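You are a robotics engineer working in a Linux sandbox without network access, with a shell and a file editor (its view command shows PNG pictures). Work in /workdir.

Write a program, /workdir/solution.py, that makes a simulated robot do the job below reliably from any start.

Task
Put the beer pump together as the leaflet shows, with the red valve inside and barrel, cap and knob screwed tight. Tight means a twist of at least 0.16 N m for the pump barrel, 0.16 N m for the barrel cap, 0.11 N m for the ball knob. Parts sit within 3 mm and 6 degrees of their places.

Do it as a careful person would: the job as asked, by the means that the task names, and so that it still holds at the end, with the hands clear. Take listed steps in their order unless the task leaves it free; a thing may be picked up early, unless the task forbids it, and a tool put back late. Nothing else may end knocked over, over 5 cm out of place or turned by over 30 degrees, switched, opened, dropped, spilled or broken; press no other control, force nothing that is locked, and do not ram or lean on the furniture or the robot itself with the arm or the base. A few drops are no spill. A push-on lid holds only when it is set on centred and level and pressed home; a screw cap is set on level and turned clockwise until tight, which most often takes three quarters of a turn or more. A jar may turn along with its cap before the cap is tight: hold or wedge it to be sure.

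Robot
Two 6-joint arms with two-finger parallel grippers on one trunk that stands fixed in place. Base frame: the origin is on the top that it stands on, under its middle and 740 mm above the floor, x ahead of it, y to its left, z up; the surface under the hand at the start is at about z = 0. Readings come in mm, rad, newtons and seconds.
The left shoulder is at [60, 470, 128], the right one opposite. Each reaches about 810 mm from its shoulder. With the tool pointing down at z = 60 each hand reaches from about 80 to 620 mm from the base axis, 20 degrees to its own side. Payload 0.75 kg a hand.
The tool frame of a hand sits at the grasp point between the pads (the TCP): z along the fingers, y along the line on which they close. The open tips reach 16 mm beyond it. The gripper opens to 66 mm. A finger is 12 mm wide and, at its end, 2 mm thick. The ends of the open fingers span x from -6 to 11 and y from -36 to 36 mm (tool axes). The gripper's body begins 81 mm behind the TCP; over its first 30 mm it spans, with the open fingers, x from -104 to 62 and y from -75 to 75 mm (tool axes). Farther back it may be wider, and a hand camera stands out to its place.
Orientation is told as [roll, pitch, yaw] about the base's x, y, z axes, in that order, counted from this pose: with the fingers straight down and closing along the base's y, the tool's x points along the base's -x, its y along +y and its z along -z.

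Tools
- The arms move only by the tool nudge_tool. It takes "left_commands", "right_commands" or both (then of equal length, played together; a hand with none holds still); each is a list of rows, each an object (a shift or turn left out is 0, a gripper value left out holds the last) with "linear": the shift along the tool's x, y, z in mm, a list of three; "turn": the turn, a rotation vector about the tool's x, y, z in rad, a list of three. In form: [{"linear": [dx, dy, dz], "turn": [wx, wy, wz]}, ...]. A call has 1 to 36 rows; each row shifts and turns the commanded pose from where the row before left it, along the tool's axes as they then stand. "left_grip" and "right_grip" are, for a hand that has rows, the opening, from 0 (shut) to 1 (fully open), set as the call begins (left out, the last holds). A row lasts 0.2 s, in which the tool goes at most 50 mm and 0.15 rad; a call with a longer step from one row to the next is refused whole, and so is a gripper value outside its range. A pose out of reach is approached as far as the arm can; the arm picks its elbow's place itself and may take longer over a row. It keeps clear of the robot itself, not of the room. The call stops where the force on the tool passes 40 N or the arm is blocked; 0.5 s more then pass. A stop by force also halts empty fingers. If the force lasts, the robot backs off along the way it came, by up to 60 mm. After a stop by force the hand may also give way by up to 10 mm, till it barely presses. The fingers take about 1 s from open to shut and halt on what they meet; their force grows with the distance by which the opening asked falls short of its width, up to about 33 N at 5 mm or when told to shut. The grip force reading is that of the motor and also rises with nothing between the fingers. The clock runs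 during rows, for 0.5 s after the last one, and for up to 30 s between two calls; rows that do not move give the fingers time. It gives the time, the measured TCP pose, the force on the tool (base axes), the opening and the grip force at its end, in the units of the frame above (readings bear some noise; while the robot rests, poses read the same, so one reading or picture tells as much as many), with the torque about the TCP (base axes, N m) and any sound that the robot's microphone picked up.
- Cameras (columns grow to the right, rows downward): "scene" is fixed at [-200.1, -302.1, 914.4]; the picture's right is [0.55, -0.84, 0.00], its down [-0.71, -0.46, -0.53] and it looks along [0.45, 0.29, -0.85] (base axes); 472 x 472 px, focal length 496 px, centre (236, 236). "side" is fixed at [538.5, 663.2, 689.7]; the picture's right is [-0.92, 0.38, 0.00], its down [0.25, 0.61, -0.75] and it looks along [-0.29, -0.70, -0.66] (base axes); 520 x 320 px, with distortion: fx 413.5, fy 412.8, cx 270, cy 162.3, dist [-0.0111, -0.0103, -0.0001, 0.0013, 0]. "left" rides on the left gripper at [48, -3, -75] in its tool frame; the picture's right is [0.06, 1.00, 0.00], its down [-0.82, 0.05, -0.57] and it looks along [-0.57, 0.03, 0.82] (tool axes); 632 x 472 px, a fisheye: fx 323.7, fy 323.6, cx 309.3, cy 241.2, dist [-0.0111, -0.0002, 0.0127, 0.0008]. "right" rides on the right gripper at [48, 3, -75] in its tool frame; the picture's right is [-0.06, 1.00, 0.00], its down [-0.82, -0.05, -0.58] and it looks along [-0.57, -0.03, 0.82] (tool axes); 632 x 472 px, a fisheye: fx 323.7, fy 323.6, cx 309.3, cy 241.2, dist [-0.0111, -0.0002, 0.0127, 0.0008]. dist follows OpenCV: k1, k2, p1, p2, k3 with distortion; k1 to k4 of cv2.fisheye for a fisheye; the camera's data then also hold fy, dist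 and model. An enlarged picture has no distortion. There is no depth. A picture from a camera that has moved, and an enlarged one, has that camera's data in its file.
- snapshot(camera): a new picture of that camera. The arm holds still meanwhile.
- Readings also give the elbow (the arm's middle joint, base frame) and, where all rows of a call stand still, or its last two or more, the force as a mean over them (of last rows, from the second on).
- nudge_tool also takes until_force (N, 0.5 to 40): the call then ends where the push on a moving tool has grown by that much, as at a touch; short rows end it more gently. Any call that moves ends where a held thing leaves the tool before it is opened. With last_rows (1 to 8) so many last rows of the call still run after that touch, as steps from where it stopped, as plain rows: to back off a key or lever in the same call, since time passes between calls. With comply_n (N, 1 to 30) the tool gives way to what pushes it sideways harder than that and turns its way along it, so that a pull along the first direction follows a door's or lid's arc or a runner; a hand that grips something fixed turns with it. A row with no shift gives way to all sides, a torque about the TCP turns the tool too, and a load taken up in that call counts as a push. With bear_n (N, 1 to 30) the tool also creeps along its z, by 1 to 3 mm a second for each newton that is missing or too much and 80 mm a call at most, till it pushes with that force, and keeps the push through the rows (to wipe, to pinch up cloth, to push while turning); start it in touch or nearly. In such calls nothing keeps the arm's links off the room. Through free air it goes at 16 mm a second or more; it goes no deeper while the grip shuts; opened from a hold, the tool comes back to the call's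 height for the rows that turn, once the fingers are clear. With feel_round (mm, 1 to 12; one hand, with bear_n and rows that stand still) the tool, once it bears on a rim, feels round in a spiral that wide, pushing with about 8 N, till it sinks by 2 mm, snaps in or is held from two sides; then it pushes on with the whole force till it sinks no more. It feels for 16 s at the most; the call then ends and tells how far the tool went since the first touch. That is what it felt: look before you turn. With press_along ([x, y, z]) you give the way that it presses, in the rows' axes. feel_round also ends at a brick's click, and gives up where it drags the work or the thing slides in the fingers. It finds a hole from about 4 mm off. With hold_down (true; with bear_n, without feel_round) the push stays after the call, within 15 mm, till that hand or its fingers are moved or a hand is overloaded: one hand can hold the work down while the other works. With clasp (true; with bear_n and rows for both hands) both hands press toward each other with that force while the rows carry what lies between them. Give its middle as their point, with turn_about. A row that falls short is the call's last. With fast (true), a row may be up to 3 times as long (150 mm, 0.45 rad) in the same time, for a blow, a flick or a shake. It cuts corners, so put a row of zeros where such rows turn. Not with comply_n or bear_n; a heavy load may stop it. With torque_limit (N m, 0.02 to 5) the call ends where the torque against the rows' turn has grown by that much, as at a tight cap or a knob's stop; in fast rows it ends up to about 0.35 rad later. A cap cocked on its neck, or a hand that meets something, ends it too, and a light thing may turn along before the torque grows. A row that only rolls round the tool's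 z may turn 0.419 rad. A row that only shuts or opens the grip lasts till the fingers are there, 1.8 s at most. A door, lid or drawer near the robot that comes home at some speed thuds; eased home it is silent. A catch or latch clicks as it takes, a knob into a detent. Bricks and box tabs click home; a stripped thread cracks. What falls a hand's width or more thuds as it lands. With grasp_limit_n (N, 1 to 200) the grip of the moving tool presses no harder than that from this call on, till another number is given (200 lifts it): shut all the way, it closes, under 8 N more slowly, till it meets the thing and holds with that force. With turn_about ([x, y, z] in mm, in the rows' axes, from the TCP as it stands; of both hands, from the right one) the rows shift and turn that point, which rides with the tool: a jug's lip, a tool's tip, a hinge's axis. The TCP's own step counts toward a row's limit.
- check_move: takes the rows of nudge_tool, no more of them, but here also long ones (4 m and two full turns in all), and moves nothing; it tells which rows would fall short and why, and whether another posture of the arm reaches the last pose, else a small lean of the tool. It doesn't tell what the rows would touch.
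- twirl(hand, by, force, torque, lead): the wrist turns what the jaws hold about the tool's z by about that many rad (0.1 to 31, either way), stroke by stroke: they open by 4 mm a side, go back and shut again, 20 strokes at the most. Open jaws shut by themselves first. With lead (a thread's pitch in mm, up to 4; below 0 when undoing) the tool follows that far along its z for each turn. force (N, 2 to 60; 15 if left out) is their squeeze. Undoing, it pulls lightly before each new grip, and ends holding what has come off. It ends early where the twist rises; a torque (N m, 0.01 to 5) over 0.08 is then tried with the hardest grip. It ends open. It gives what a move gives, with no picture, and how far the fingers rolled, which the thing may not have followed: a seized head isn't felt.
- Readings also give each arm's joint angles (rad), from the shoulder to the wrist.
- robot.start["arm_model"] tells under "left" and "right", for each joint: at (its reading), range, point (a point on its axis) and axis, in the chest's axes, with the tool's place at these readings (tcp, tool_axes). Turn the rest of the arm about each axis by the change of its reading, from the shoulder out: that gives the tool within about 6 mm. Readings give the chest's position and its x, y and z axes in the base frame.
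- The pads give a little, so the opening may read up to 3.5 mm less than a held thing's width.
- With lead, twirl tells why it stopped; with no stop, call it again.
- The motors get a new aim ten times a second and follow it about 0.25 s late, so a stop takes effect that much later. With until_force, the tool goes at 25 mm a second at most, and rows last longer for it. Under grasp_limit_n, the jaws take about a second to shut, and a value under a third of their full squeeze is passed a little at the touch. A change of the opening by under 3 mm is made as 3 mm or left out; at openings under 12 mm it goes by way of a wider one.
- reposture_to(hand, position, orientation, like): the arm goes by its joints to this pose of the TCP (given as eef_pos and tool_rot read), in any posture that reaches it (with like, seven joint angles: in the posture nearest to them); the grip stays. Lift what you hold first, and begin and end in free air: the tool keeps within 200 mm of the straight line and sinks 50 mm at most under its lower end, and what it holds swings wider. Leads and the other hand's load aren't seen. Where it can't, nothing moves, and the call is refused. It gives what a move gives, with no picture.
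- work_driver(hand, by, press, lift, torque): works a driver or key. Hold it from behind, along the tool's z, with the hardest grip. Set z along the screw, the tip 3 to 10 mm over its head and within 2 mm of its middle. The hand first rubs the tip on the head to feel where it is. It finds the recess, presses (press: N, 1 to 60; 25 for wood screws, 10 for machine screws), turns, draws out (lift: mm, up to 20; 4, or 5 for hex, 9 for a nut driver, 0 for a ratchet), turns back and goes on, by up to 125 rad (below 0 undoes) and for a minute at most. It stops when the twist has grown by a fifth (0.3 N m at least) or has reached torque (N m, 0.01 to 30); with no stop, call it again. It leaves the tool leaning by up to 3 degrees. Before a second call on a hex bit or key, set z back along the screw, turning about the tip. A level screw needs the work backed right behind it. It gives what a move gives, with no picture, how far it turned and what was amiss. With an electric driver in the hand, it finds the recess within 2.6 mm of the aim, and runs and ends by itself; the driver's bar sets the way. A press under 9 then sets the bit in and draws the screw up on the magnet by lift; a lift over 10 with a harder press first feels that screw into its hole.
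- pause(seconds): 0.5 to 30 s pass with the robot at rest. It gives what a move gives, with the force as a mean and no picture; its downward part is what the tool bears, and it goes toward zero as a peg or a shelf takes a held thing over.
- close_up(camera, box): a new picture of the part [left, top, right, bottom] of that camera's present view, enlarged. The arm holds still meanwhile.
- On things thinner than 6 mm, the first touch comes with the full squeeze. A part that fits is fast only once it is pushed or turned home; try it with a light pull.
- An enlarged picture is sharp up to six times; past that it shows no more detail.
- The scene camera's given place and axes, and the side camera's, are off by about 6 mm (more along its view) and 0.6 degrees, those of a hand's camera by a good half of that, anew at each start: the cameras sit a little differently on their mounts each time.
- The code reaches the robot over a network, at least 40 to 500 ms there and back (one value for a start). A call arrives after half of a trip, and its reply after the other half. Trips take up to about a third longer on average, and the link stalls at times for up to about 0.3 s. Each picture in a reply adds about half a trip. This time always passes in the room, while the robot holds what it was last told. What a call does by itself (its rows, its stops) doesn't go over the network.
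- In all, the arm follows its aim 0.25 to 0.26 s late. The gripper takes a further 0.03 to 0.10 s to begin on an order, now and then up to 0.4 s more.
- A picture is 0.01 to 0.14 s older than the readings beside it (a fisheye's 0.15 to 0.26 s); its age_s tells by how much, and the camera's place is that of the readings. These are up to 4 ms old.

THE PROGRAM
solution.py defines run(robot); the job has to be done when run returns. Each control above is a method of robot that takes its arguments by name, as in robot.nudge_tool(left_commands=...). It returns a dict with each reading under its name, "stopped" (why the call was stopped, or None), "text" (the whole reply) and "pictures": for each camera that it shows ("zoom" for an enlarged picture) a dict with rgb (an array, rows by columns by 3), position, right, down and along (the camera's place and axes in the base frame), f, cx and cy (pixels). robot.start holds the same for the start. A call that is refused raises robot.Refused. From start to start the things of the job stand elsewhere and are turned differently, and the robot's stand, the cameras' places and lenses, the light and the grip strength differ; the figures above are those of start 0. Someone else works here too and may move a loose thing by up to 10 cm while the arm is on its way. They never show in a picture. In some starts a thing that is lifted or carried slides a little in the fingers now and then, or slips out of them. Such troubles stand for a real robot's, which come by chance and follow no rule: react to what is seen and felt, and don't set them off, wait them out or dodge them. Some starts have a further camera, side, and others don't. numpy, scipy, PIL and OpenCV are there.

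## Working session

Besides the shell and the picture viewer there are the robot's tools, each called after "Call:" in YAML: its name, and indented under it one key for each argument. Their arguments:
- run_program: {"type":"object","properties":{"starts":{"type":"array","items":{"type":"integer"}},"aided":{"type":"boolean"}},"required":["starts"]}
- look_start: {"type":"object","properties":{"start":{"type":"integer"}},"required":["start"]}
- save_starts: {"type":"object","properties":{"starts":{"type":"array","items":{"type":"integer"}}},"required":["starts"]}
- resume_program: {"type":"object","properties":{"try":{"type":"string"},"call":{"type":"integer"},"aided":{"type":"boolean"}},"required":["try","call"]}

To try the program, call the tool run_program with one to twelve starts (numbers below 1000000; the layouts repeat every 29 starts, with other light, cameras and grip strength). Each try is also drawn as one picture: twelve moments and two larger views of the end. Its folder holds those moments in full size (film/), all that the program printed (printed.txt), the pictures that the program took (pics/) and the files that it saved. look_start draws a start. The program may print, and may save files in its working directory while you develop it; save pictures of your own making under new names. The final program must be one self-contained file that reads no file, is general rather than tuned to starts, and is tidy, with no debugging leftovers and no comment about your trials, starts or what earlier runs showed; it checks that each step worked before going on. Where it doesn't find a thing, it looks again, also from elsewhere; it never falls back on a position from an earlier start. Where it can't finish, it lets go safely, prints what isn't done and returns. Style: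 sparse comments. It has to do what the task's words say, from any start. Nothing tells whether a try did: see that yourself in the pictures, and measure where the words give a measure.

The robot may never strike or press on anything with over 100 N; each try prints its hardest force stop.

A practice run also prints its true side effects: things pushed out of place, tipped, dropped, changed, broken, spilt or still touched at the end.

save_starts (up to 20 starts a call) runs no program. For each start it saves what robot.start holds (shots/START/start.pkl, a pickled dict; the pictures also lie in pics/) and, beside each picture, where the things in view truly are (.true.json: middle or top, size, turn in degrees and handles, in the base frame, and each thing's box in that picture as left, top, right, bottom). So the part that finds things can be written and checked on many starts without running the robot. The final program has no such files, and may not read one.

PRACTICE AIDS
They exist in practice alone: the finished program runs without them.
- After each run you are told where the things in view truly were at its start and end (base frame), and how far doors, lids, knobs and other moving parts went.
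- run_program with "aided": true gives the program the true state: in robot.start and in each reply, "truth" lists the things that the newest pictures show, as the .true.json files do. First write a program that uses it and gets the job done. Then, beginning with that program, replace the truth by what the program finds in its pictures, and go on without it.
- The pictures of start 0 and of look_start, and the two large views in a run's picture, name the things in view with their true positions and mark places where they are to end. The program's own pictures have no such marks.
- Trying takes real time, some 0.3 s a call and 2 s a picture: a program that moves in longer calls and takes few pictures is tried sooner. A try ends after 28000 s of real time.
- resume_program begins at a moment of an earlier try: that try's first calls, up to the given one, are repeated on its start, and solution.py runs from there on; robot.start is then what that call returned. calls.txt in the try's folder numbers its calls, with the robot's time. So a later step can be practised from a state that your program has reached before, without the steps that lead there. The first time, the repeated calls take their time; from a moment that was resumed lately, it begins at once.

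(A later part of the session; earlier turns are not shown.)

```bash
cd /workdir && cat ovs.py; python ovs.py 039 "22:42,17:55,17:56,17:57,17:58,28:66,28:67,28:68,28:69,28:70"; grep -n "close camera" runs/039_start17/trace.txt | sed -n 44,52p;  grep -n "close camera" runs/039_start28/trace.txt | sed -n 54,66p
```

```text
exec(open('/workdir/dev.py').read())
# usage: ovs.py run "start:pic,start:pic" [scale]
ims=[]
for it in sys.argv[2].split(','):
    s,p=it.split(':'); im=cv2.imread(f'/workdir/runs/{sys.argv[1]}_start{s}/ov{int(p):03d}.jpg'); 
    if im is not None: ims.append(label(im,'s'+s,48))
sc=float(sys.argv[3]) if len(sys.argv)>3 else .7
sheet(ims,min(len(ims),int(1900/(632*sc))),scale=sc)
534:392 close camera=left box=[195, 69, 410, 308] t=None pic 54
556:409 close camera=left box=[198, 76, 410, 303] t=None pic 55
578:426 close camera=left box=[198, 84, 411, 304] t=None pic 56
600:443 close camera=left box=[198, 91, 411, 305] t=None pic 57
632:470 close camera=left box=[198, 98, 411, 306] t=None pic 58
639:473 close camera=left box=[175, 82, 428, 329] t=None pic 59
661:491 close camera=left box=[157, 63, 333, 472] t=None pic 60
665:494 close camera=left box=[245, 73, 434, 472] t=None pic 61
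672:498 close camera=right box=[82, 35, 339, 387] t=None pic 62
660:491 close camera=right box=[207, 85, 404, 312] t=None pic 66
689:514 close camera=right box=[204, 88, 405, 314] t=None pic 67
722:541 close camera=right box=[204, 93, 406, 315] t=None pic 68
735:550 close camera=right box=[204, 98, 405, 316] t=None pic 69
758:567 close camera=right box=[204, 86, 406, 315] t=None pic 70
785:587 close camera=right box=[185, 108, 422, 335] t=None pic 71
801:599 close camera=left box=[158, 85, 323, 464] t=None pic 72
805:602 close camera=left box=[112, 62, 314, 450] t=None pic 73
812:606 close camera=right box=[249, 82, 537, 422] t=None pic 74
816:609 close camera=right box=[180, 68, 341, 427] t=None pic 75
823:613 close camera=right box=[221, 81, 390, 241] t=None pic 76
839:626 close camera=right box=[205, 79, 404, 313] t=None pic 77
846:629 close camera=right box=[192, 118, 418, 325] t=None pic 78
```

```bash
cd /workdir && ls && wc -l src/*.py && cat build.sh
```

```text
__pycache__
build.sh
dev.py
exp
old
ov.py
ovs.py
pics
runs
sheet.py
shots
show.py
solution.py
src
start0
v
  181 src/a_kin.py
  310 src/b_fit.py
  136 src/c_shapes.py
  397 src/d_arm.py
  124 src/e_world.py
  237 src/f_senses.py
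  189 src/g_handling.py
  454 src/h_pump.py
 2028 total
#!/bin/bash
cd /workdir; cat src/*.py "$@" > solution.py; python -m py_compile solution.py
```

```bash
cd /workdir && cat src/h_pump.py
```

```text
# ---------------------------------------------------------------- putting the pump together

# How far the wrist rolls either way, and the places tried when a part doesn't go in (mm).
STROKE = 2.8
NEARBY = [vec(0, 0, 0)] * 2 + [1.6 * heading(a) for a in (0, 2.1, 4.2)]
# The push while screwing (N), and the highest that a seated part may seem to sit (mm).
PUSH, SEATED = 7.0, 3.6


class Job(Handling):
    def __init__(self, robot):
        super().__init__(robot)
        self.top, self.helper = self.arms
        self.stand, self.is_on = None, False

    @property
    def todo(self):
        return self.parts[2:]

    def seat_of(self, part):
        return self.body.pose.moved(part.seat.height * UP)

    def get_ready(self):
        for view in self.overviews[:2]:
            self.scan(view, [self.body])
        self.survey([self.body])
        if self.doubt:
            self.calibrate(5, 190)
            self.review_leaflet()
            self.look_at_leaflet()
        self.survey(self.parts)

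    # ---- where to work

    def sweep(self, part, pose):
        """Balls that cover the upper hand while it screws the part onto a pump body at that pose."""
        grip, seat = Grip(part, part.holds[0]), pose.moved((part.seat.height + 3) * UP)
        Q = self.top.postures([face @ grip.pose.inv() for face in spun(seat, ALL_ROUND[::2])])
        X, radii = self.top.balls(Q[np.isfinite(Q).all(1)], width=grip.opening, load=False)
        return np.c_[X.reshape(-1, 3), np.tile(radii, len(X))]

    def steadying(self, part, pose, skip=()):
        """How the helper holds the pump against the twist on this part: by the rod, the barrel or a wing."""
        body, take = self.body, None
        self.reserved = self.sweep(part, pose)
        if part is not self.barrel:
            hold, slants = ((234, 8, 4), (1.3, 1.4, 1.5)) if part is self.knob else ((135, 38, 2), (1.0, 1.15, 1.3, 1.45))
            take = best_of(self.take(self.helper, Grip(body, hold, s * slant), spun(pose, ALL_ROUND), skip, 0)
                           for slant in slants for s in (1, -1))
        if not take and part is not self.knob:
            wings = [Grip(body, (0, 16, 0), -s * slant, Pose([0, s * 54, 35], about(2, np.pi / 2)))
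                     for slant in (0.8, 0.9, 1.0, 1.1, 1.2) for s in (1, -1)]
            take = best_of(self.take(self.helper, grip, [pose], skip, 0) for grip in wings)
        self.reserved = self.reserved[:0]
        return take

    def suits(self, pose):
        """How well both hands can work on a pump that stands there; None if they can't."""
        turn = bearing(pose.p - shoulder(self.top.hand))
        Q = self.top.postures([Pose(pose.p + z * UP, tool_axes(turn)) for z in (100, 190, 290, 350)])
        if leeway(Q).min() < 0.08:
            return None
        Q = np.concatenate([Q + (0, 0, 0, 0, 0, a) for a in np.linspace(-STROKE, STROKE, 9)])
        if self.top.room(Q[np.arange(len(Q)) % 4 > 0], (self.body, self.helper), load=False).min() < 15:
            return None
        holds = [self.steadying(part, pose, tuple(self.todo[:k + 1])) for k, part in enumerate(self.todo) if part.seat.pitch]
        return np.mean([hold.score for hold in holds]) if all(holds) else None

    def plan_stand(self):
        """Which hand works from above, and where the pump body is to stand for that."""
        body, X, plans = self.body, spots(20), []
        free, others = self.free_radius(X, (body,)), self.obstacles((body,))
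        for self.top, self.helper in (self.arms, self.arms[::-1]):
            take = self.take_body()
            worth = np.minimum(free - 85, 25) / 40 - np.linalg.norm(X - (230, 140 * SIDE[self.top.hand], 0), axis=1) / 150
            worth += 0.6 * any(self.direct(part) for part in self.todo if part is self.plunger)
            poses = [Pose(X[k], about(2, yaw) @ body.pose.R) for k in np.argsort(-worth)[:40] if take and free[k] > 62
                     for yaw in (0, 0.4, -0.4)]
            found = []
            for pose in poses:
                balls = body.placed(pose)
                clear = np.all(cdist(balls[:, :3], others[:, :3]) - balls[:, 3:] - others[:, 3] > 15)
                score = clear and self.take(self.top, take.grip, [pose @ body.pose.inv() @ take.face]) and self.suits(pose)
                if score:
                    found.append((score + worth[np.argmin(cdist([pose.p], X))] + 0.3 * take.score, take, pose))
                if len(found) > 5:
                    break
            plans += found
        return max(plans, key=lambda plan: plan[0])[1:] if plans else None

    def take_body(self):
        for slant in (0, 0.2, 0.4, 0.8, 1.1):
            grips = [Grip(self.body, self.body.holds[0], s * slant) for s in (1, -1)]
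            take = best_of(self.take(self.top, grip, self.faces(self.body, self.body.pose)) for grip in grips)
            if take:
                return take
        return None

    def stand_body(self):
        for _ in range(5):
            self.survey([self.body] + self.todo)
            plan = self.plan_stand()
            if not plan:
                self.move_aside(vec(230, 140 * np.sign(self.body.pose.p[1] + 0.1), 0))
                continue
            take, pose = plan
            self.top, self.helper = take.arm, self.other(take.arm)
            print("stand", self.top.hand, pose.p, bearing(pose.R[:, 0]), take.grip.slant)  #dbg
            if self.pick(take):
                self.place(self.top, [pose])
                self.calibrate(4, 60)
                self.stand = self.body.pose
                return
        raise Trouble("the pump body can't be stood where both hands reach it")

    def move_aside(self, place, keep=None):
        """Moves the loose part that lies nearest to a place away from it."""
        for part in sorted((p for p in self.todo if p is not keep), key=lambda p: norm((p.middle() - place)[:2])):
            plan = self.plan_shift(part, part.rest_of(part.pose), lambda pose: min(norm((pose.p - place)[:2]) - 200, 0) / 20)
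            if plan:
                return self.shift(*plan)
        raise Trouble("nothing can be moved out of the way")

    # ---- getting a part into the upper hand

    def direct(self, part, pose=None):
        """The take from which the part can go straight onto the pump."""
        return self.take(self.top, Grip(part, part.holds[0]), self.faces(part, pose or part.pose))

    def shift(self, take, faces):
        print("shift", take.grip.part.name, take.arm.hand, "slant %.2f" % take.grip.slant, take.grip.height, faces[0].p, faces[0].z[2])  #dbg
        if self.pick(take):
            self.place(take.arm, faces)

    def plan_fetch(self, part):
        """A shift that stands the part up for the upper hand, or else lays it where that is easier."""
        def ready(pose):
            take = self.direct(part, pose)
            return take.score if take else -9

        return (self.plan_shift(part, part.rests[0], ready)
                or self.plan_shift(part, part.rests[1], lambda pose: -norm((pose.p - (300, 0, 0))[:2]) / 150))

    def fetch(self, part):
        for _ in range(8):
            self.survey([self.body] + self.todo)
            take = self.direct(part)
            plan = not take and self.plan_fetch(part)
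            if plan:
                self.shift(*plan)
            elif not take:
                self.move_aside(part.middle(), part)
            elif self.pick(take):
                return
        raise Trouble("the %s can't be picked up" % part.name)

    # ---- setting it on

    def over(self, part):
        """The tool pose that seats the held part, with the wrist wound back if it is to be screwed."""
        arm, seat = self.top, part.seat
        tools = [face @ arm.held.pose.inv() for face in spun(self.seat_of(part), ALL_ROUND)]
        Q = np.stack([arm.postures([tool.moved(h * UP) for tool in tools]) for h in (0, seat.entry / 2, seat.entry + 18)], 1)
        free = leeway(Q).min(1)
        ok = np.nonzero(free > 0.055)[0]
        if not len(ok):
            raise Trouble("the %s arm can't reach over the pump" % arm.hand)
        room = arm.room(Q[ok].reshape(-1, 6), (self.body,), load=False).reshape(len(ok), -1).min(1)
        roll = np.abs(Q[ok, 0, 5] - (STROKE * SIDE[arm.hand] if seat.pitch else arm.q[5]))
        return tools[ok[np.argmax(np.minimum(room, 25) / 25 + np.minimum(free[ok], 0.2) - 0.1 * roll)]]

    def line_up(self, part):
        """Measures the held part and the top of the pump in one picture. Tells whether the pump is there."""
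        arm, body = self.top, self.body
        upper = body.placed()[body.balls[:, 2] > part.seat.height + part.seat.hidden - 70]
        view = arm.close_up(np.r_[part.placed(arm.pose @ arm.held.pose), upper], 6)
        self.inspect_held(arm, view)
        view = view.behind(part.placed(arm.pose @ arm.held.pose))
        F = fit(view, body.shape, body.pose, (4, 4, 0.8, 0.002, 0.002, 0.05), 9)
        print("line up", "%.2f %.2f" % (F.share, F.shown), offset(F.pose, body.pose)[:3])  #dbg
        if F.share > 0.42:
            body.pose = body.laid(F.pose)
        return F.share > 0.42 or F.shown < 0.1

    def rise(self, part):
        """How far the held part is above its seat."""
        self.rest()
        return (self.top.pose @ self.top.held.pose).p[2] - part.seat.height

    def lower(self, part, spot):
        """Lowers the part in stages. Tells whether it went all the way, without being held up."""
        arm, seat, end = self.top, part.seat, self.top.held.pose.p
        for height in seat.stages:
            touch = {"until_force": 14.0} if self.rise(part) > height + 30 else {}
            tool = arm.pose.moved(spot + height * UP - arm.pose(end))
            arm.line(tool, 4, learn=0, **touch)
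            print("  lower", height, "%.1f" % self.rise(part), (arm.pose(end) - spot)[:2])  #dbg
            if self.rise(part) > max(height + 4.2, seat.start + (2.8 if seat.pitch else 6)):
                return False
            if seat.pitch and 5 < height - seat.start < 12:
                arm.settle(arm.pose.moved((spot - arm.pose(end)) * (1, 1, 0)), 0.5, end, 3)
        return True

    def bring_over(self, part):
        """A long part first stops beside the pump, to be seen if it has slid down in the fingers."""
        arm, height = self.top, (part.seat.entry + 18) * UP
        above = self.over(part).moved(height)
        beside = arm.solve(above.moved(70 * unit((shoulder(arm.hand) - above.p) * (1, 1, 0))))
        if part.length > 100 and beside is not None and arm.room([beside])[0] > 15:
            arm.go(beside)
            self.inspect_held(arm)
        arm.go(self.over(part).moved(height))

    def set_on(self, part):
        arm, seat = self.top, part.seat
        self.park(self.helper)
        self.bring_over(part)
        for miss in NEARBY:
            if not self.line_up(part) and not self.helper.steadies:
                self.spot(arm.snapshot(), self.body)
                raise Trouble("the pump isn't where it stood")
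            if arm.held.tilt > 0.15:
                raise Trouble("the %s has turned in the fingers" % part.name)
            if part is self.knob and not self.helper.steadies:
                self.steady(part)
                self.line_up(part)
            goal = self.seat_of(part).moved(miss)
            tool = matched(arm.pose, arm.held.pose, goal)
            arm.line(tool.moved((seat.entry + 6) * UP), 8)
            arm.settle(tool.moved((seat.entry + 5) * UP), 0.5, arm.held.pose.p)
            arm.check_hold()
            self.is_on = self.lower(part, goal.p)
            if self.is_on:
                return
            self.lift_off(part)
        raise Trouble("the %s doesn't go on" % part.name)

    # ---- screwing it tight

    def steady(self, part):
        take = self.steadying(part, self.body.pose)
        if take:
            self.helper.go(take.grip.backed(take.tool), grip=take.grip.opening)
            if self.close_on(self.helper, take.grip, take.tool):
                self.helper.steadies = take.grip

    def ease_off(self):
        """Ends the push. The pump may have slid meanwhile, and the hand with it."""
        arm = self.top
        arm.press(0)
        self.rest()
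        slide = ((arm.pose @ arm.held.pose).p - self.body.pose.p) * (1, 1, 0)
        self.body.pose = self.body.pose.moved(unit(slide) * max(norm(slide) - 3, 0))

    def regrip(self, part, rise, higher=0.0, width=0.0):
        """Winds the wrist back for a new stroke on the part, which is that far above its seat."""
        arm, grip = self.top, self.top.held
        self.ease_off()
        arm.grip(grip.opening)
        arm.roll(-STROKE - arm.rolled, 0.4)
        grip.pose, now = Grip(part, part.holds[0]).pose, self.seat_of(part).moved(rise * UP)
        arm.settle(matched(arm.pose, grip.pose, now.moved(higher * UP)), 0.6)
        grip.pose = Pose(arm.pose.inv()(now.p) * (0, 0, 1), grip.pose.R)
        arm.grip(width)
        arm.check_hold()

    def screw(self, part):
        """Turns the part stroke by stroke till the twist says that it is tight."""
        arm, seat = self.top, part.seat
        if not self.helper.steadies:
            self.steady(part)
        lead, rise, turned = seat.pitch / (2 * np.pi), self.rise(part), 0.0
        due, first = seat.start / lead, min(rise, seat.start)
        for _ in range(int(due / 4) + 9):
            if arm.rolled > STROKE - 0.5 or arm.held.tilt > 0.05:
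                self.regrip(part, rise)
            arm.press(PUSH * (1.3 if turned > due + 6 else 1))
            before = arm.rolled
            stopped = arm.roll(STROKE - before, 0.16 if turned < 0.6 * due else 0.08, torque_limit=seat.twist)
            turned += arm.rolled - before
            # The pads creep down as they turn, so the part is no lower than its pitch says.
            rise = max(self.rise(part), first - turned * lead - 0.5, -0.5)
            print("  stroke %.1f rise %.1f twist %.2f" % (turned, self.rise(part), arm.twist), stopped, (arm.pose.p - self.body.pose.p)[:2])  #dbg
            if stopped and rise > 2.5 and turned < 0.6 * due:
                self.free_up(part)
            elif (stopped or turned > due + 3) and (self.tighten_knob if part is self.knob else self.tighten)(part, rise):
                return self.ease_off()
        raise Trouble("the %s doesn't get tight" % part.name)

    def twist_on(self, push, step, count, enough):
        """Twists on in small steps and tells what the part has stood, to which the wrist's friction adds 0.05 N m."""
        arm, twists = self.top, []
        arm.press(push)
        while len(twists) < count and max(twists, default=0) < enough:
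            arm.roll(step, step)
            twists.append(arm.twist)
        print("  tighten", push, np.round(twists, 2), "Fz", arm.world.last[arm.hand + "_ft_force"][2], "grip", arm.world.last[arm.hand + "_gripper_force"], "w", arm.width)  #dbg
        half = np.ones(count // 2)
        return twists[-1] if twists[-1] >= enough else np.convolve(twists, half, "valid").max() / len(half)

    def free_up(self, part):
        """A part that binds too early sits askew on its thread, and is turned back a little."""
        if self.twist_on(PUSH, 0.025, 6, 0.3) > part.seat.twist:
            self.top.roll(-min(self.top.rolled + STROKE, 1.5), 0.1)

    def tighten(self, part, rise):
        if self.top.rolled > STROKE - 0.6:
            self.regrip(part, rise)
        return self.twist_on(PUSH, 0.025, 10, 0.38) > 0.27

    def tighten_knob(self, part, rise):
        """The thin rod slips in the helper's fingers, so the fingertips bear on the ball till the piston holds too."""
        arm = self.top
        self.regrip(part, rise, 29, 26)
        arm.press(12)
        arm.press(30)
        arm.grip(0)
        for push, wanted in (33, 0.185), (35, 0.16):
            twist = self.twist_on(push, 0.05, 16, 0.32)
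            if arm.width < 20 or twist < 0.135:
                break
            if twist > wanted:
                return True
        self.regrip(part, rise)
        return False

    # ---- checking

    def release(self):
        for arm in self.top, self.helper:
            if arm.held or arm.steadies:
                self.let_go(arm, arm.held or arm.steadies)

    def measure(self, part):
        """From the side: how far above its seat the part sits on the pump. None if it isn't there."""
        seat = self.seat_of(part)
        balls = part.placed(seat)
        balls = balls[balls[:, 2] > part.seat.height + part.seat.hidden]
        part.pose, shape = seat, part.shape.above(part.seat.hidden - 0.5)
        self.park(self.top)
        Q = self.lookouts(self.helper, balls[:, :3].mean(0), 140, 220, (0.2, 1.2), 1500)
        rises = []
        for q in [q for q in tour(Q, self.helper.q, 5) if self.helper.route(q)][:3] if len(Q) else ():
            self.helper.go(q)
            view = self.helper.close_up(balls, 12)
            F = max((fit(view, shape, seat.moved(h * UP), (3, 3, 4, 0.02, 0.02, 0.01), 7) for h in (0, 5, 10)),
                    key=lambda F: F.share)
            print("measure", part.name, "%.2f %.2f" % (F.share, F.shown), F.pose.p - seat.p, F.pose.z[:2])  #dbg
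            if F.share > 0.5 and F.shown > 0.4:
                rises.append(F.pose.p[2] - seat.p[2])
                if rises[0] < SEATED:
                    break
        if not rises:
            part.lose()
            return None
        part.pose = seat.moved(np.median(rises) * UP)
        return np.median(rises)

    def take_again(self, part):
        """Grips a part that is on the pump already; takes it off if it hasn't gone on as far as it should."""
        arm = self.top
        self.park(self.helper)
        take = self.take(arm, Grip(part, part.holds[0]), self.faces(part, part.pose), (self.body,))
        if take:
            arm.go(take.grip.backed(take.tool), grip=take.grip.opening)
        if not take or not self.grasp(arm, take.grip, take.face):
            raise Trouble("the %s can't be gripped on the pump" % part.name)
        if self.rise(part) > part.seat.start + 2.8:
            self.lift_off(part)

    def lift_off(self, part):
        self.is_on = False
        self.top.line(self.top.pose.moved(max(part.seat.entry + 18 - self.rise(part), 0) * UP), 8, learn=0)
        self.top.check_hold()

    def mount(self, part):
        if not self.is_on:
            self.fetch(part)
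        elif part.seat.pitch or part.pose.p[2] > part.seat.height + SEATED:
            self.take_again(part)
        if not self.is_on:
            self.set_on(part)
        if part.seat.pitch:
            self.screw(part)
        part.pose = self.seat_of(part)
        self.release()
        rise = self.measure(part)
        if rise is None or rise > SEATED:
            raise Trouble("the %s doesn't sit in its place" % part.name)
        self.body.take_on(part)
        self.parts.remove(part)
        self.is_on = False
        print("The %s is in place." % part.name)

    # ---- the whole job

    def stand_clear(self):
        """Lets go of everything without dropping it, and draws both hands back."""
        self.ceiling, self.reserved = 0, self.reserved[:0]
        if self.is_on and self.top.held:
            self.top.press(0)
            self.top.held.part.pose = self.top.pose @ self.top.held.pose
            self.release()
        for arm in self.arms:
            if arm.steadies:
                self.let_go(arm, arm.steadies)
        for arm in self.arms:
            if arm.held:
                self.put_down(arm)
        for arm in sorted(self.arms, key=lambda arm: -arm.pose.p[2]):
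            self.park(arm)

    def take_stock(self):
        """After trouble: finds the pump again, and whether the part in hand has stayed on it."""
        self.stand_clear()
        if not self.stand:
            return
        part, suspect = self.todo[0], self.is_on
        if self.is_on:
            part.lose()
        self.survey([self.body])
        self.calibrate(2, 60)
        if suspect or (not part.pose and norm((part.last_seen - self.body.pose.p)[:2]) < 60):
            self.is_on = self.measure(part) is not None

    def work(self):
        self.get_ready()
        moved = not self.stand or np.abs(offset(self.body.pose, self.stand) / (20, 20, 20, 1, 1, 0.3)).max() > 1
        if not self.is_on and moved and not (self.stand and self.suits(self.body.pose)):
            self.stand_body()
        while self.todo:
            self.mount(self.todo[0])


def attempt(step):
    try:
        step()
        return True
    except Exception as trouble:
        isinstance(trouble, Trouble) or __import__("traceback").print_exc()  #dbg
        print("Trouble: %s." % trouble)
        return False


def run(robot):
    job, troubles = Job(robot), []
    while job.todo and troubles.count(len(job.todo)) < 4:
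        if not ((not troubles or attempt(job.take_stock)) and attempt(job.work)):
            troubles.append(len(job.todo))
    attempt(job.stand_clear)
    for part in job.todo:
        print("Not done: the %s isn't fitted." % part.name)
```

```bash
cd /workdir && cat src/d_arm.py
```

```text
# ---------------------------------------------------------------- the arms

MOUNT = {"left": Pose([48, -3, -74.5], rot([-0.4905, -0.4612, 1.4597])),
         "right": Pose([48, 3, -74.5], rot([-0.4687, -0.4979, 1.5745]))}
# What may differ between the readings and the true arm: joint zeros, give under weight, camera mount, foot.
ERROR_SPREAD = vec(0.025, 0.02, 0.02, 0.06, 0.045, 0.045, 0.001, 0.0015, 0.01, 0.01,
                   2.5, 2.5, 2.5, 0.005, 0.005, 0.005, 2.5, 2.5, 1.5, 0.002, 0.002)
# How far the joints trail their aims: by friction (rad), under the arm's weight and under a push (rad per N m).
FRICTION = vec(4.9, 8.5, 7.0, 2.0, 3.0, 5.0) * 1e-3
SAG = vec(0, 2.3, 2.4, 0, 0, 0) * 1e-3
GIVE = vec(18, 4, 4, 28, 13, 70) * 1e-3
MIDDLE = vec(1.0, 0.3, 1.4, 0.0, 1.45, 0.9)
OPENING, BODY_WEIGHT = 66.0, 5.5
TIPS = vec((-4, 0, 16), (8.5, 0, 16))
FINGER = vec((-4, -1.5, 18), (8.5, -1.5, 18), (-4, 4, 18), (8.5, 4, 18), (-13, -1.5, -8), (13, -1.5, -8),
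             (-17, -1.5, -82), (19, -1.5, -82), (-17, 42, -46), (19, 42, -46), (-17, 42, -82), (19, 42, -82))


def true_joints(hand, errors, q):
    return q + errors[:6] + np.r_[0, errors[6:10], 0] * gravity(hand, q)


def foot(hand, errors):
    R = rot(np.r_[errors[19:21], 0])
    return Pose(shoulder(hand) - R @ shoulder(hand) + errors[16:19], R)


def true_cameras(hand, errors, q):
    p, R = chain(hand, true_joints(hand, errors, q))[:2]
    F, M = foot(hand, errors), nudged(MOUNT[hand], errors[10:16])
    return F(p + R @ M.p), F.R @ R @ M.R


def hand_balls(width):
    """Balls (x, y, z, radius in the tool frame) that cover a hand; the first ten are the fingers."""
    finger = [(2, 3, 9, 6), (2, 6, -4, 9), (2, 10, -21, 13), (0, 16, -44, 19), (0, 15, -68, 20)]
    return np.array([(x, s * (width / 2 + y), z, r) for x, y, z, r in finger for s in (1, -1)]
                    + [(x, y, -100, 22) for x in (-18, 18) for y in (-56, -19, 19, 56)]
                    + [(48, 0, -80, 17), (-48, 0, -115, 26), (-82, 0, -108, 31), (0, 0, -150, 42), (0, 0, -200, 48)])


class Arm:
    def __init__(self, world, hand):
        self.world, self.hand = world, hand
        self.errors = np.zeros(len(ERROR_SPREAD))
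        self.slack = np.zeros(6)
        self.held = self.steadies = None
        self.update(world.start)
        self.resync()

    def update(self, reply):
        h = self.hand
        R = Rotation.from_euler("xyz", reply[h + "_tool_rot"]).as_matrix() @ DOWNWARD
        self.read = Pose(reply[h + "_eef_pos"], R)
        self.q = self.joints_of(self.read, np.delete(reply[h + "_joint angles"], 2))
        self.width = float(reply[h + "_grip_width"])
        self.twist = -float(reply[h + "_wrist_torque"] @ self.read.z)

    def joints_of(self, read, near):
        q = inverse(self.hand, read.p, read.R, near[4] < 0)
        return q if np.abs(q - near).max() < 0.15 else np.array(near, float)

    def droop(self, q, load=None):
        """How far the joints yield to the arm's weight and to a load (N), by default the one it holds."""
        if load is None:
            load = BODY_WEIGHT if self.held and self.held.part is self.world.body else 0.0
        own = gravity(self.hand, q)
        return SAG * own + GIVE * (gravity(self.hand, q, load) - own)

    def resync(self):
        self.aim = forward(self.hand, self.q - self.droop(self.q))
        self.slack[:] = 0

    def rebase(self):
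        """Takes what has been learnt about the joints' slack as an offset of the aim, which holds farther away."""
        self.aim = forward(self.hand, self.joints_of(self.aim, self.q) - self.slack)
        self.slack[:] = 0

    def pose_at(self, q):
        return foot(self.hand, self.errors) @ forward(self.hand, true_joints(self.hand, self.errors, q))

    @property
    def pose(self):
        return self.pose_at(self.q)

    @property
    def mount(self):
        return nudged(MOUNT[self.hand], self.errors[10:16])

    def postures(self, poses):
        """The joint readings at which the tool truly has each of these poses."""
        back = foot(self.hand, self.errors).inv()
        t = inverse(self.hand, back([pose.p for pose in poses]), back.R @ np.array([pose.R for pose in poses]))
        q = 2 * t - true_joints(self.hand, self.errors, t)
        return q + t - true_joints(self.hand, self.errors, q)

    def solve(self, pose, margin=0.05):
        q = self.postures([pose])[0]
        return q if leeway(q) > margin else None

    def balls(self, Q, width=None, load=True, slim=0.0):
        """Balls that cover the arm and its load, at each of these postures; slim thins the fingertips."""
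        p, R, elbow, wrist, _ = chain(self.hand, true_joints(self.hand, self.errors, np.atleast_2d(Q)))
        B = hand_balls(self.width if width is None else width)
        B[:4, 3] -= slim
        if self.held and load:
            B = np.r_[B, self.held.part.placed(self.held.pose)]
        links = [wrist + t * (elbow - wrist) for t in (0.15, 0.3, 0.47, 0.64, 0.82, 1)]
        links += [elbow + t * (shoulder(self.hand) - elbow) for t in (0.2, 0.4, 0.6)]
        X = np.concatenate([p[:, None] + B[:, :3] @ R.transpose(0, 2, 1), np.stack(links, 1)], 1)
        return foot(self.hand, self.errors)(X), np.r_[B[:, 3], 50, 44, 32, 32, 34, 44, 38, 34, 34]

    def room(self, Q, skip=(), **how):
        """How far the arm stays from everything at each posture (mm)."""
        return np.concatenate([self.world.clearance(self, *self.balls(Q[k:k + 100], **how), skip)
                               for k in range(0, len(Q), 100)])

    # ---- moving

    def command(self, poses, grip=None, **options):
        rows, at = [], self.aim
        for pose in poses:
            d = at.inv() @ pose
            rows.append({"linear": d.p.tolist(), "turn": rotvec(d.R).tolist()})
            at = pose
        options[self.hand + "_commands"] = rows
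        if grip is not None:
            options[self.hand + "_grip"] = float(np.clip(grip / OPENING, 0, 1))
        reply = self.world.call("nudge_tool", **options)
        self.aim = at
        if reply["stopped"] or norm(at.p - self.read.p) > 60:
            self.resync()
        return reply

    def aims(self, path, step, ease):
        """Rows for a path of postures, each led by as much as friction and weight hold the joints back."""
        path = np.array([self.q] + list(path))
        P, R = chain(self.hand, path)[:2]
        cost = np.maximum(np.linalg.norm(np.diff(P, axis=0), axis=1) / step, np.abs(np.diff(path, axis=0)).max(1) / 0.22)
        turn = np.linalg.norm(Rotation.from_matrix(R[1:] @ R[:-1].transpose(0, 2, 1)).as_rotvec(), axis=1)
        length = np.r_[0, np.cumsum(np.maximum(cost, turn / min(0.115, step / 200)) + 1e-9)]
        pace = np.ones(int(np.ceil(length[-1] + (1.0 if ease and length[-1] > 0.6 else 0))))
        if ease and len(pace) > 1:
            pace[[0, -1]] = 0.5
        marks = np.cumsum(pace) / pace.sum() * length[-1]
        Q = np.stack([np.interp(marks, length, path[:, j]) for j in range(6)], 1)
        lead = np.clip(self.joints_of(self.aim, self.q) - self.q + self.droop(self.q) - self.slack, -FRICTION, FRICTION)
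        out, joint = [], self.q
        for q in Q:
            moving = np.abs(q - joint) > 0.0007
            lead = np.where(moving, FRICTION * np.sign(q - joint), lead)
            joint = np.where(moving, q, joint)
            out.append(q + lead - self.droop(q) + self.slack)
        poses, at = [], self.aim
        for q in out:
            d = offset(forward(self.hand, q), at)
            n = int(max(norm(d[:3]) / 48, norm(d[3:]) / 0.147)) + 1
            poses += [nudged(at, d * (k + 1) / n) for k in range(n)]
            at = poses[-1]
        return poses, np.abs(Q - self.q).max(0) > 0.0007

    def follow(self, path, step=36.0, grip=None, ease=True, learn=0.55, **options):
        poses, moved = self.aims(path, step, ease)
        for k in range(0, len(poses), 36):
            reply = self.command(poses[k:k + 36], grip, **options)
            if reply["stopped"]:
                return reply
        miss = path[-1] - self.q
        if learn and np.abs(miss).max() > 0.06:
            self.resync()
        elif learn:
            self.slack += learn * miss * moved
            if np.abs(self.slack).max() > 0.03:
                self.rebase()
        return reply

    def straight(self, a, b):
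        d = offset(b, a)
        n = int(max(norm(d[:3]) / 8, norm(d[3:]) / 0.04)) + 1
        path = self.postures([nudged(a, d * (k + 1) / n) for k in range(n)])
        return list(path) if leeway(path).min() > 0.005 else None

    def line(self, pose, step=25.0, **options):
        path = self.straight(self.pose, pose)
        if path is None:
            raise Trouble("the %s arm can't reach" % self.hand)
        return self.follow(path, step, **options)

    def settle(self, pose, tolerance=0.7, point=(0, 0, 0), tries=6):
        """Corrects until that point of the tool is in its place; the last bit by the wrist, which sticks least."""
        for k in range(tries):
            self.world.rest()
            now, wrist = self.pose, self.pose.at(-HAND)
            has, wants = now(point) - wrist, pose(point) - wrist
            trimmed = Pose(wrist, swing(has, wants)) @ now.moved(-wrist)
            q = self.solve(trimmed, 0.005)
            if q is None or abs(norm(has) - norm(wants)) > 1.5 + 0.15 * k or norm(offset(pose, trimmed)[3:]) > 0.02:
                self.line(pose, ease=False)
            elif angle(has, wants) * norm(has) > tolerance * (1 + 0.1 * k):
                self.follow([np.r_[self.q[:3], q[3:]]], ease=False)
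            else:
                return
        self.world.rest()

    def route(self, goal, want=22.0):
        """A clear way through joint space, or None."""
        ends = self.room([self.q, goal])

        def leg(a, b):
            return a + np.linspace(0, 1, int(np.abs(b - a).max() / 0.025) + 2)[:, None] * (b - a)

        def clear(a, b, more=0.0):
            Q = leg(a, b)
            need = np.minimum(want + more, np.minimum(ends[0] - 1.5 + 35 * np.abs(Q - self.q).max(1),
                                                      ends[1] - 1.5 + 35 * np.abs(Q - goal).max(1)))
            return bool(np.all(self.room(Q) >= need))

        def raised(q, by):
            pose = self.pose_at(q)
            return self.solve(pose.moved(UP * by + 0.25 * by * (shoulder(self.hand) - pose.p) * (1, 1, 0) / 500))

        # An empty hand takes longer trips high, over whatever may have been moved since it was seen.
        X, radii = self.balls([self.q, goal])
        far = norm((X[0, 0] - X[1, 0])[:2]) > 70 and not self.held
        rises = [np.maximum(top - (X[..., 2] - radii).min(1), 0) for top in (205, 130, 70) if far]
        rises += [(0, 0), (0, 60), (60, 0), (60, 60), (0, 140), (140, 0), (140, 140), (220, 0), (0, 220), (220, 220)]
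        ways = ([self.q] + [raised(q, h) for q, h in zip((self.q, goal), both) if h] + [goal] for both in rises)
        ways = [way for way in ways if all(q is not None for q in way)]
        # A load may slide down in the fingers, so it gets more room where there is some.
        way = next((way for more in ((16, 0) if self.held else (0,)) for way in ways
                    if all(clear(a, b, more) for a, b in zip(way, way[1:]))), None) or self.search(goal, clear)
        return way and list(np.concatenate([leg(a, b)[1:] for a, b in zip(way, way[1:])]))

    def search(self, goal, clear):
        rng = self.world.rng
        low = np.maximum(np.minimum(self.q, goal) - vec(0.7, 0.9, 0.9, 0.6, 0.7, 1.0), Q_LOW + 0.1)
        high = np.minimum(np.maximum(self.q, goal) + vec(0.7, 0.4, 0.5, 0.6, 0.7, 1.0), Q_HIGH - 0.1)
        trees = [[[self.q]], [[goal]]]
        for k in range(900):
            grow, other = trees[k % 2], trees[1 - k % 2]
            to = rng.uniform(low, high)
            branch = min(grow, key=lambda w: norm(w[-1] - to))
            to = branch[-1] + (to - branch[-1]) * min(1, rng.uniform(0.1, 0.7) / norm(to - branch[-1]))
            if leeway(to) < 0.05 or not clear(branch[-1], to):
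                continue
            grow.append(branch + [to])
            near = min(other, key=lambda w: norm(w[-1] - to))
            if clear(to, near[-1]):
                way = grow[-1] + near[::-1] if k % 2 == 0 else near + grow[-1][::-1]
                short = [way.pop(0)]
                while way:
                    j = max(i for i in range(len(way)) if i == 0 or clear(short[-1], way[i]))
                    short.append(way[j])
                    way = way[j + 1:]
                return short
        return None

    def go(self, to, grip=None):
        """Goes round whatever is in the way, to a pose or, less exactly, to a posture."""
        goal, least = (self.solve(to), 4.5) if isinstance(to, Pose) else (to, 15)
        if goal is None:
            raise Trouble("the %s arm can't reach" % self.hand)
        for tolerance in np.maximum((0, 6, 9, 15), least):
            path = self.route(goal) or self.route(goal, 10.0)
            if not path:
                raise Trouble("the %s arm has no clear way" % self.hand)
            self.rebase()
            reply = self.follow(path, 36.0, None if self.held else grip, learn=0.85)
            self.check_hold()
            miss = offset(self.pose, self.pose_at(goal))
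            print("go", self.hand, miss[:3], "%.3f" % norm(miss[3:]))  #dbg
            if not reply["stopped"] and max(norm(miss[:3]), 120 * norm(miss[3:])) < tolerance:
                return
        raise Trouble("the %s arm doesn't get there" % self.hand)

    def check_hold(self):
        if self.held and self.width < min(0.5 * self.held.width, self.held.width - 6.5):
            part, self.held = self.held.part, None
            part.lose(self.pose.p)
            raise Trouble("the %s slipped out of the fingers" % part.name)

    def grip(self, width):
        opening = width > self.width
        self.command([self.aim], width)
        self.world.rest()
        if opening:
            self.resync()

    def press(self, force):
        """Bears straight down with about that force on what the tool touches."""
        for _ in range(2):
            q = np.r_[(self.q - self.droop(self.q, -force))[:5], self.joints_of(self.aim, self.q)[5]]
            change = offset(forward(self.hand, q), self.aim)
            if not self.command([nudged(self.aim, change * k / 3) for k in (1, 2, 3)])["stopped"]:
                break

    def roll(self, by, rate, **options):
        """Rolls the tool, clockwise if it points down. Tells whether it was stopped."""
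        rows = int(np.ceil(abs(by) / rate))
        for k in range(0, rows, 36):
            if self.command(spun(self.aim, np.arange(1, min(rows - k, 36) + 1) * by / rows), **options)["stopped"]:
                return True
        return False

    @property
    def rolled(self):
        return -SIDE[self.hand] * self.q[5]

    # ---- looking

    @staticmethod
    def fingers(width):
        return [(FINGER + (0, width / 2, 0)) * (1, s, 1) for s in (1, -1)]

    def view_of(self, pic):
        view = View(pic)
        view.arm = self
        view.q = self.q = self.joints_of(view.told @ MOUNT[self.hand].inv(), self.q)
        view.at = self.pose @ self.mount
        return view.behind(self.world.robot_balls(self), map(self.pose, self.fingers(self.width)))

    def snapshot(self):
        self.world.rest()
        return self.view_of(self.world.call("snapshot", camera=self.hand)["pictures"][self.hand])

    def close_up(self, balls, spare):
        self.world.rest()
        lens = View(self.world.start["pictures"][self.hand], self.pose @ self.mount)
        px = lens.project(balls[:, None, :3] + (balls[:, None, 3:] + spare) * np.r_[lens.at.R.T[:2], -lens.at.R.T[:2]])
        low, high, size = px.min((0, 1)), px.max((0, 1)), vec(lens.w, lens.h)
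        middle, half = np.clip((low + high) / 2, 35, size - 35), np.maximum((high - low) / 2, 35)
        box = [int(x) for x in np.r_[np.maximum(middle - half, 0), np.minimum(middle + half, size)]]
        return self.view_of(self.world.call("close_up", camera=self.hand, box=box)["pictures"]["zoom"])


class Calibration:
    """Works out both arms' errors from their cameras' sights of the pump body standing on the table."""

    def __init__(self, arms):
        self.arms = list(arms)
        self.stands, self.sights = [], []

    def new_stand(self, pose):
        self.stands.append(vec(pose.p[0], pose.p[1], bearing(pose.R[:, 0])))

    @property
    def body(self):
        x, y, yaw = self.stands[-1]
        return Pose([x, y, 0], about(2, yaw))

    def add(self, view, found):
        spread = np.linalg.inv(4 * found.info + 1e-9 * np.eye(6)) + np.diag(np.repeat([0.2, 0.002], 3) ** 2)
        weight = np.linalg.cholesky(np.linalg.inv(spread)).T
        pose = max(spun(found.pose, (0, np.pi)), key=lambda pose: pose.R[:, 0] @ self.body.R[:, 0])
        self.sights.append((view.arm, view.q, len(self.stands) - 1, view.at.inv() @ pose, weight))

    def count(self, arm):
        return sum(sight[0] is arm for sight in self.sights)

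    def solve(self):
        """Updates the arms and the body's stands, leaving out sights that disagree with the rest."""
        n = len(ERROR_SPREAD)
        before = np.array(self.stands)

        def misses(x):
            stands = before + x[2 * n:].reshape(-1, 3) * (10, 10, 0.1)
            out = np.zeros((len(self.sights), 6))
            for k, arm in enumerate(self.arms):
                own = [i for i, s in enumerate(self.sights) if s[0] is arm]
                if own:
                    _, q, stand, seen, weight = zip(*(self.sights[i] for i in own))
                    p, R = true_cameras(arm.hand, x[k * n:k * n + n] * ERROR_SPREAD, np.array(q))
                    at = stands[list(stand)]
                    shift = p + np.einsum("nij,nj->ni", R, [s.p for s in seen]) - at * (1, 1, 0)
                    turn = rotvec(R @ np.array([s.R for s in seen]) @ about(2, -at[:, 2]))
                    out[own] = np.einsum("nij,nj->ni", np.array(weight), np.c_[shift, turn])
            return out

        def residuals(x):
            m = misses(x)
            m = m / (1 + (m * m).sum(1, keepdims=True) / 60) ** 0.3
            # The tool's place is read nearly right in the middle of the work space.
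            level = [(foot(a.hand, e) @ forward(a.hand, true_joints(a.hand, e, q))).p - forward(a.hand, q).p
                     for a, e, q in zip(self.arms, x[:2 * n].reshape(2, n) * ERROR_SPREAD, [MIDDLE] * 2)]
            return np.r_[m.ravel(), x[:2 * n], 0.1 * x[2 * n:], np.ravel(level) / 7]

        start = np.r_[np.concatenate([a.errors / ERROR_SPREAD for a in self.arms]), np.zeros(before.size)]
        x = least_squares(residuals, start, method="lm", max_nfev=15 * len(start)).x
        wrong = np.linalg.norm(misses(x), axis=1)
        print("cal", wrong.round(0))  #dbg
        if wrong.max(initial=0) > 25:
            del self.sights[np.argmax(wrong)]
            return self.solve()
        for k, arm in enumerate(self.arms):
            arm.errors = x[k * n:k * n + n] * ERROR_SPREAD
        self.stands = list(before + x[2 * n:].reshape(-1, 3) * (10, 10, 0.1))
```

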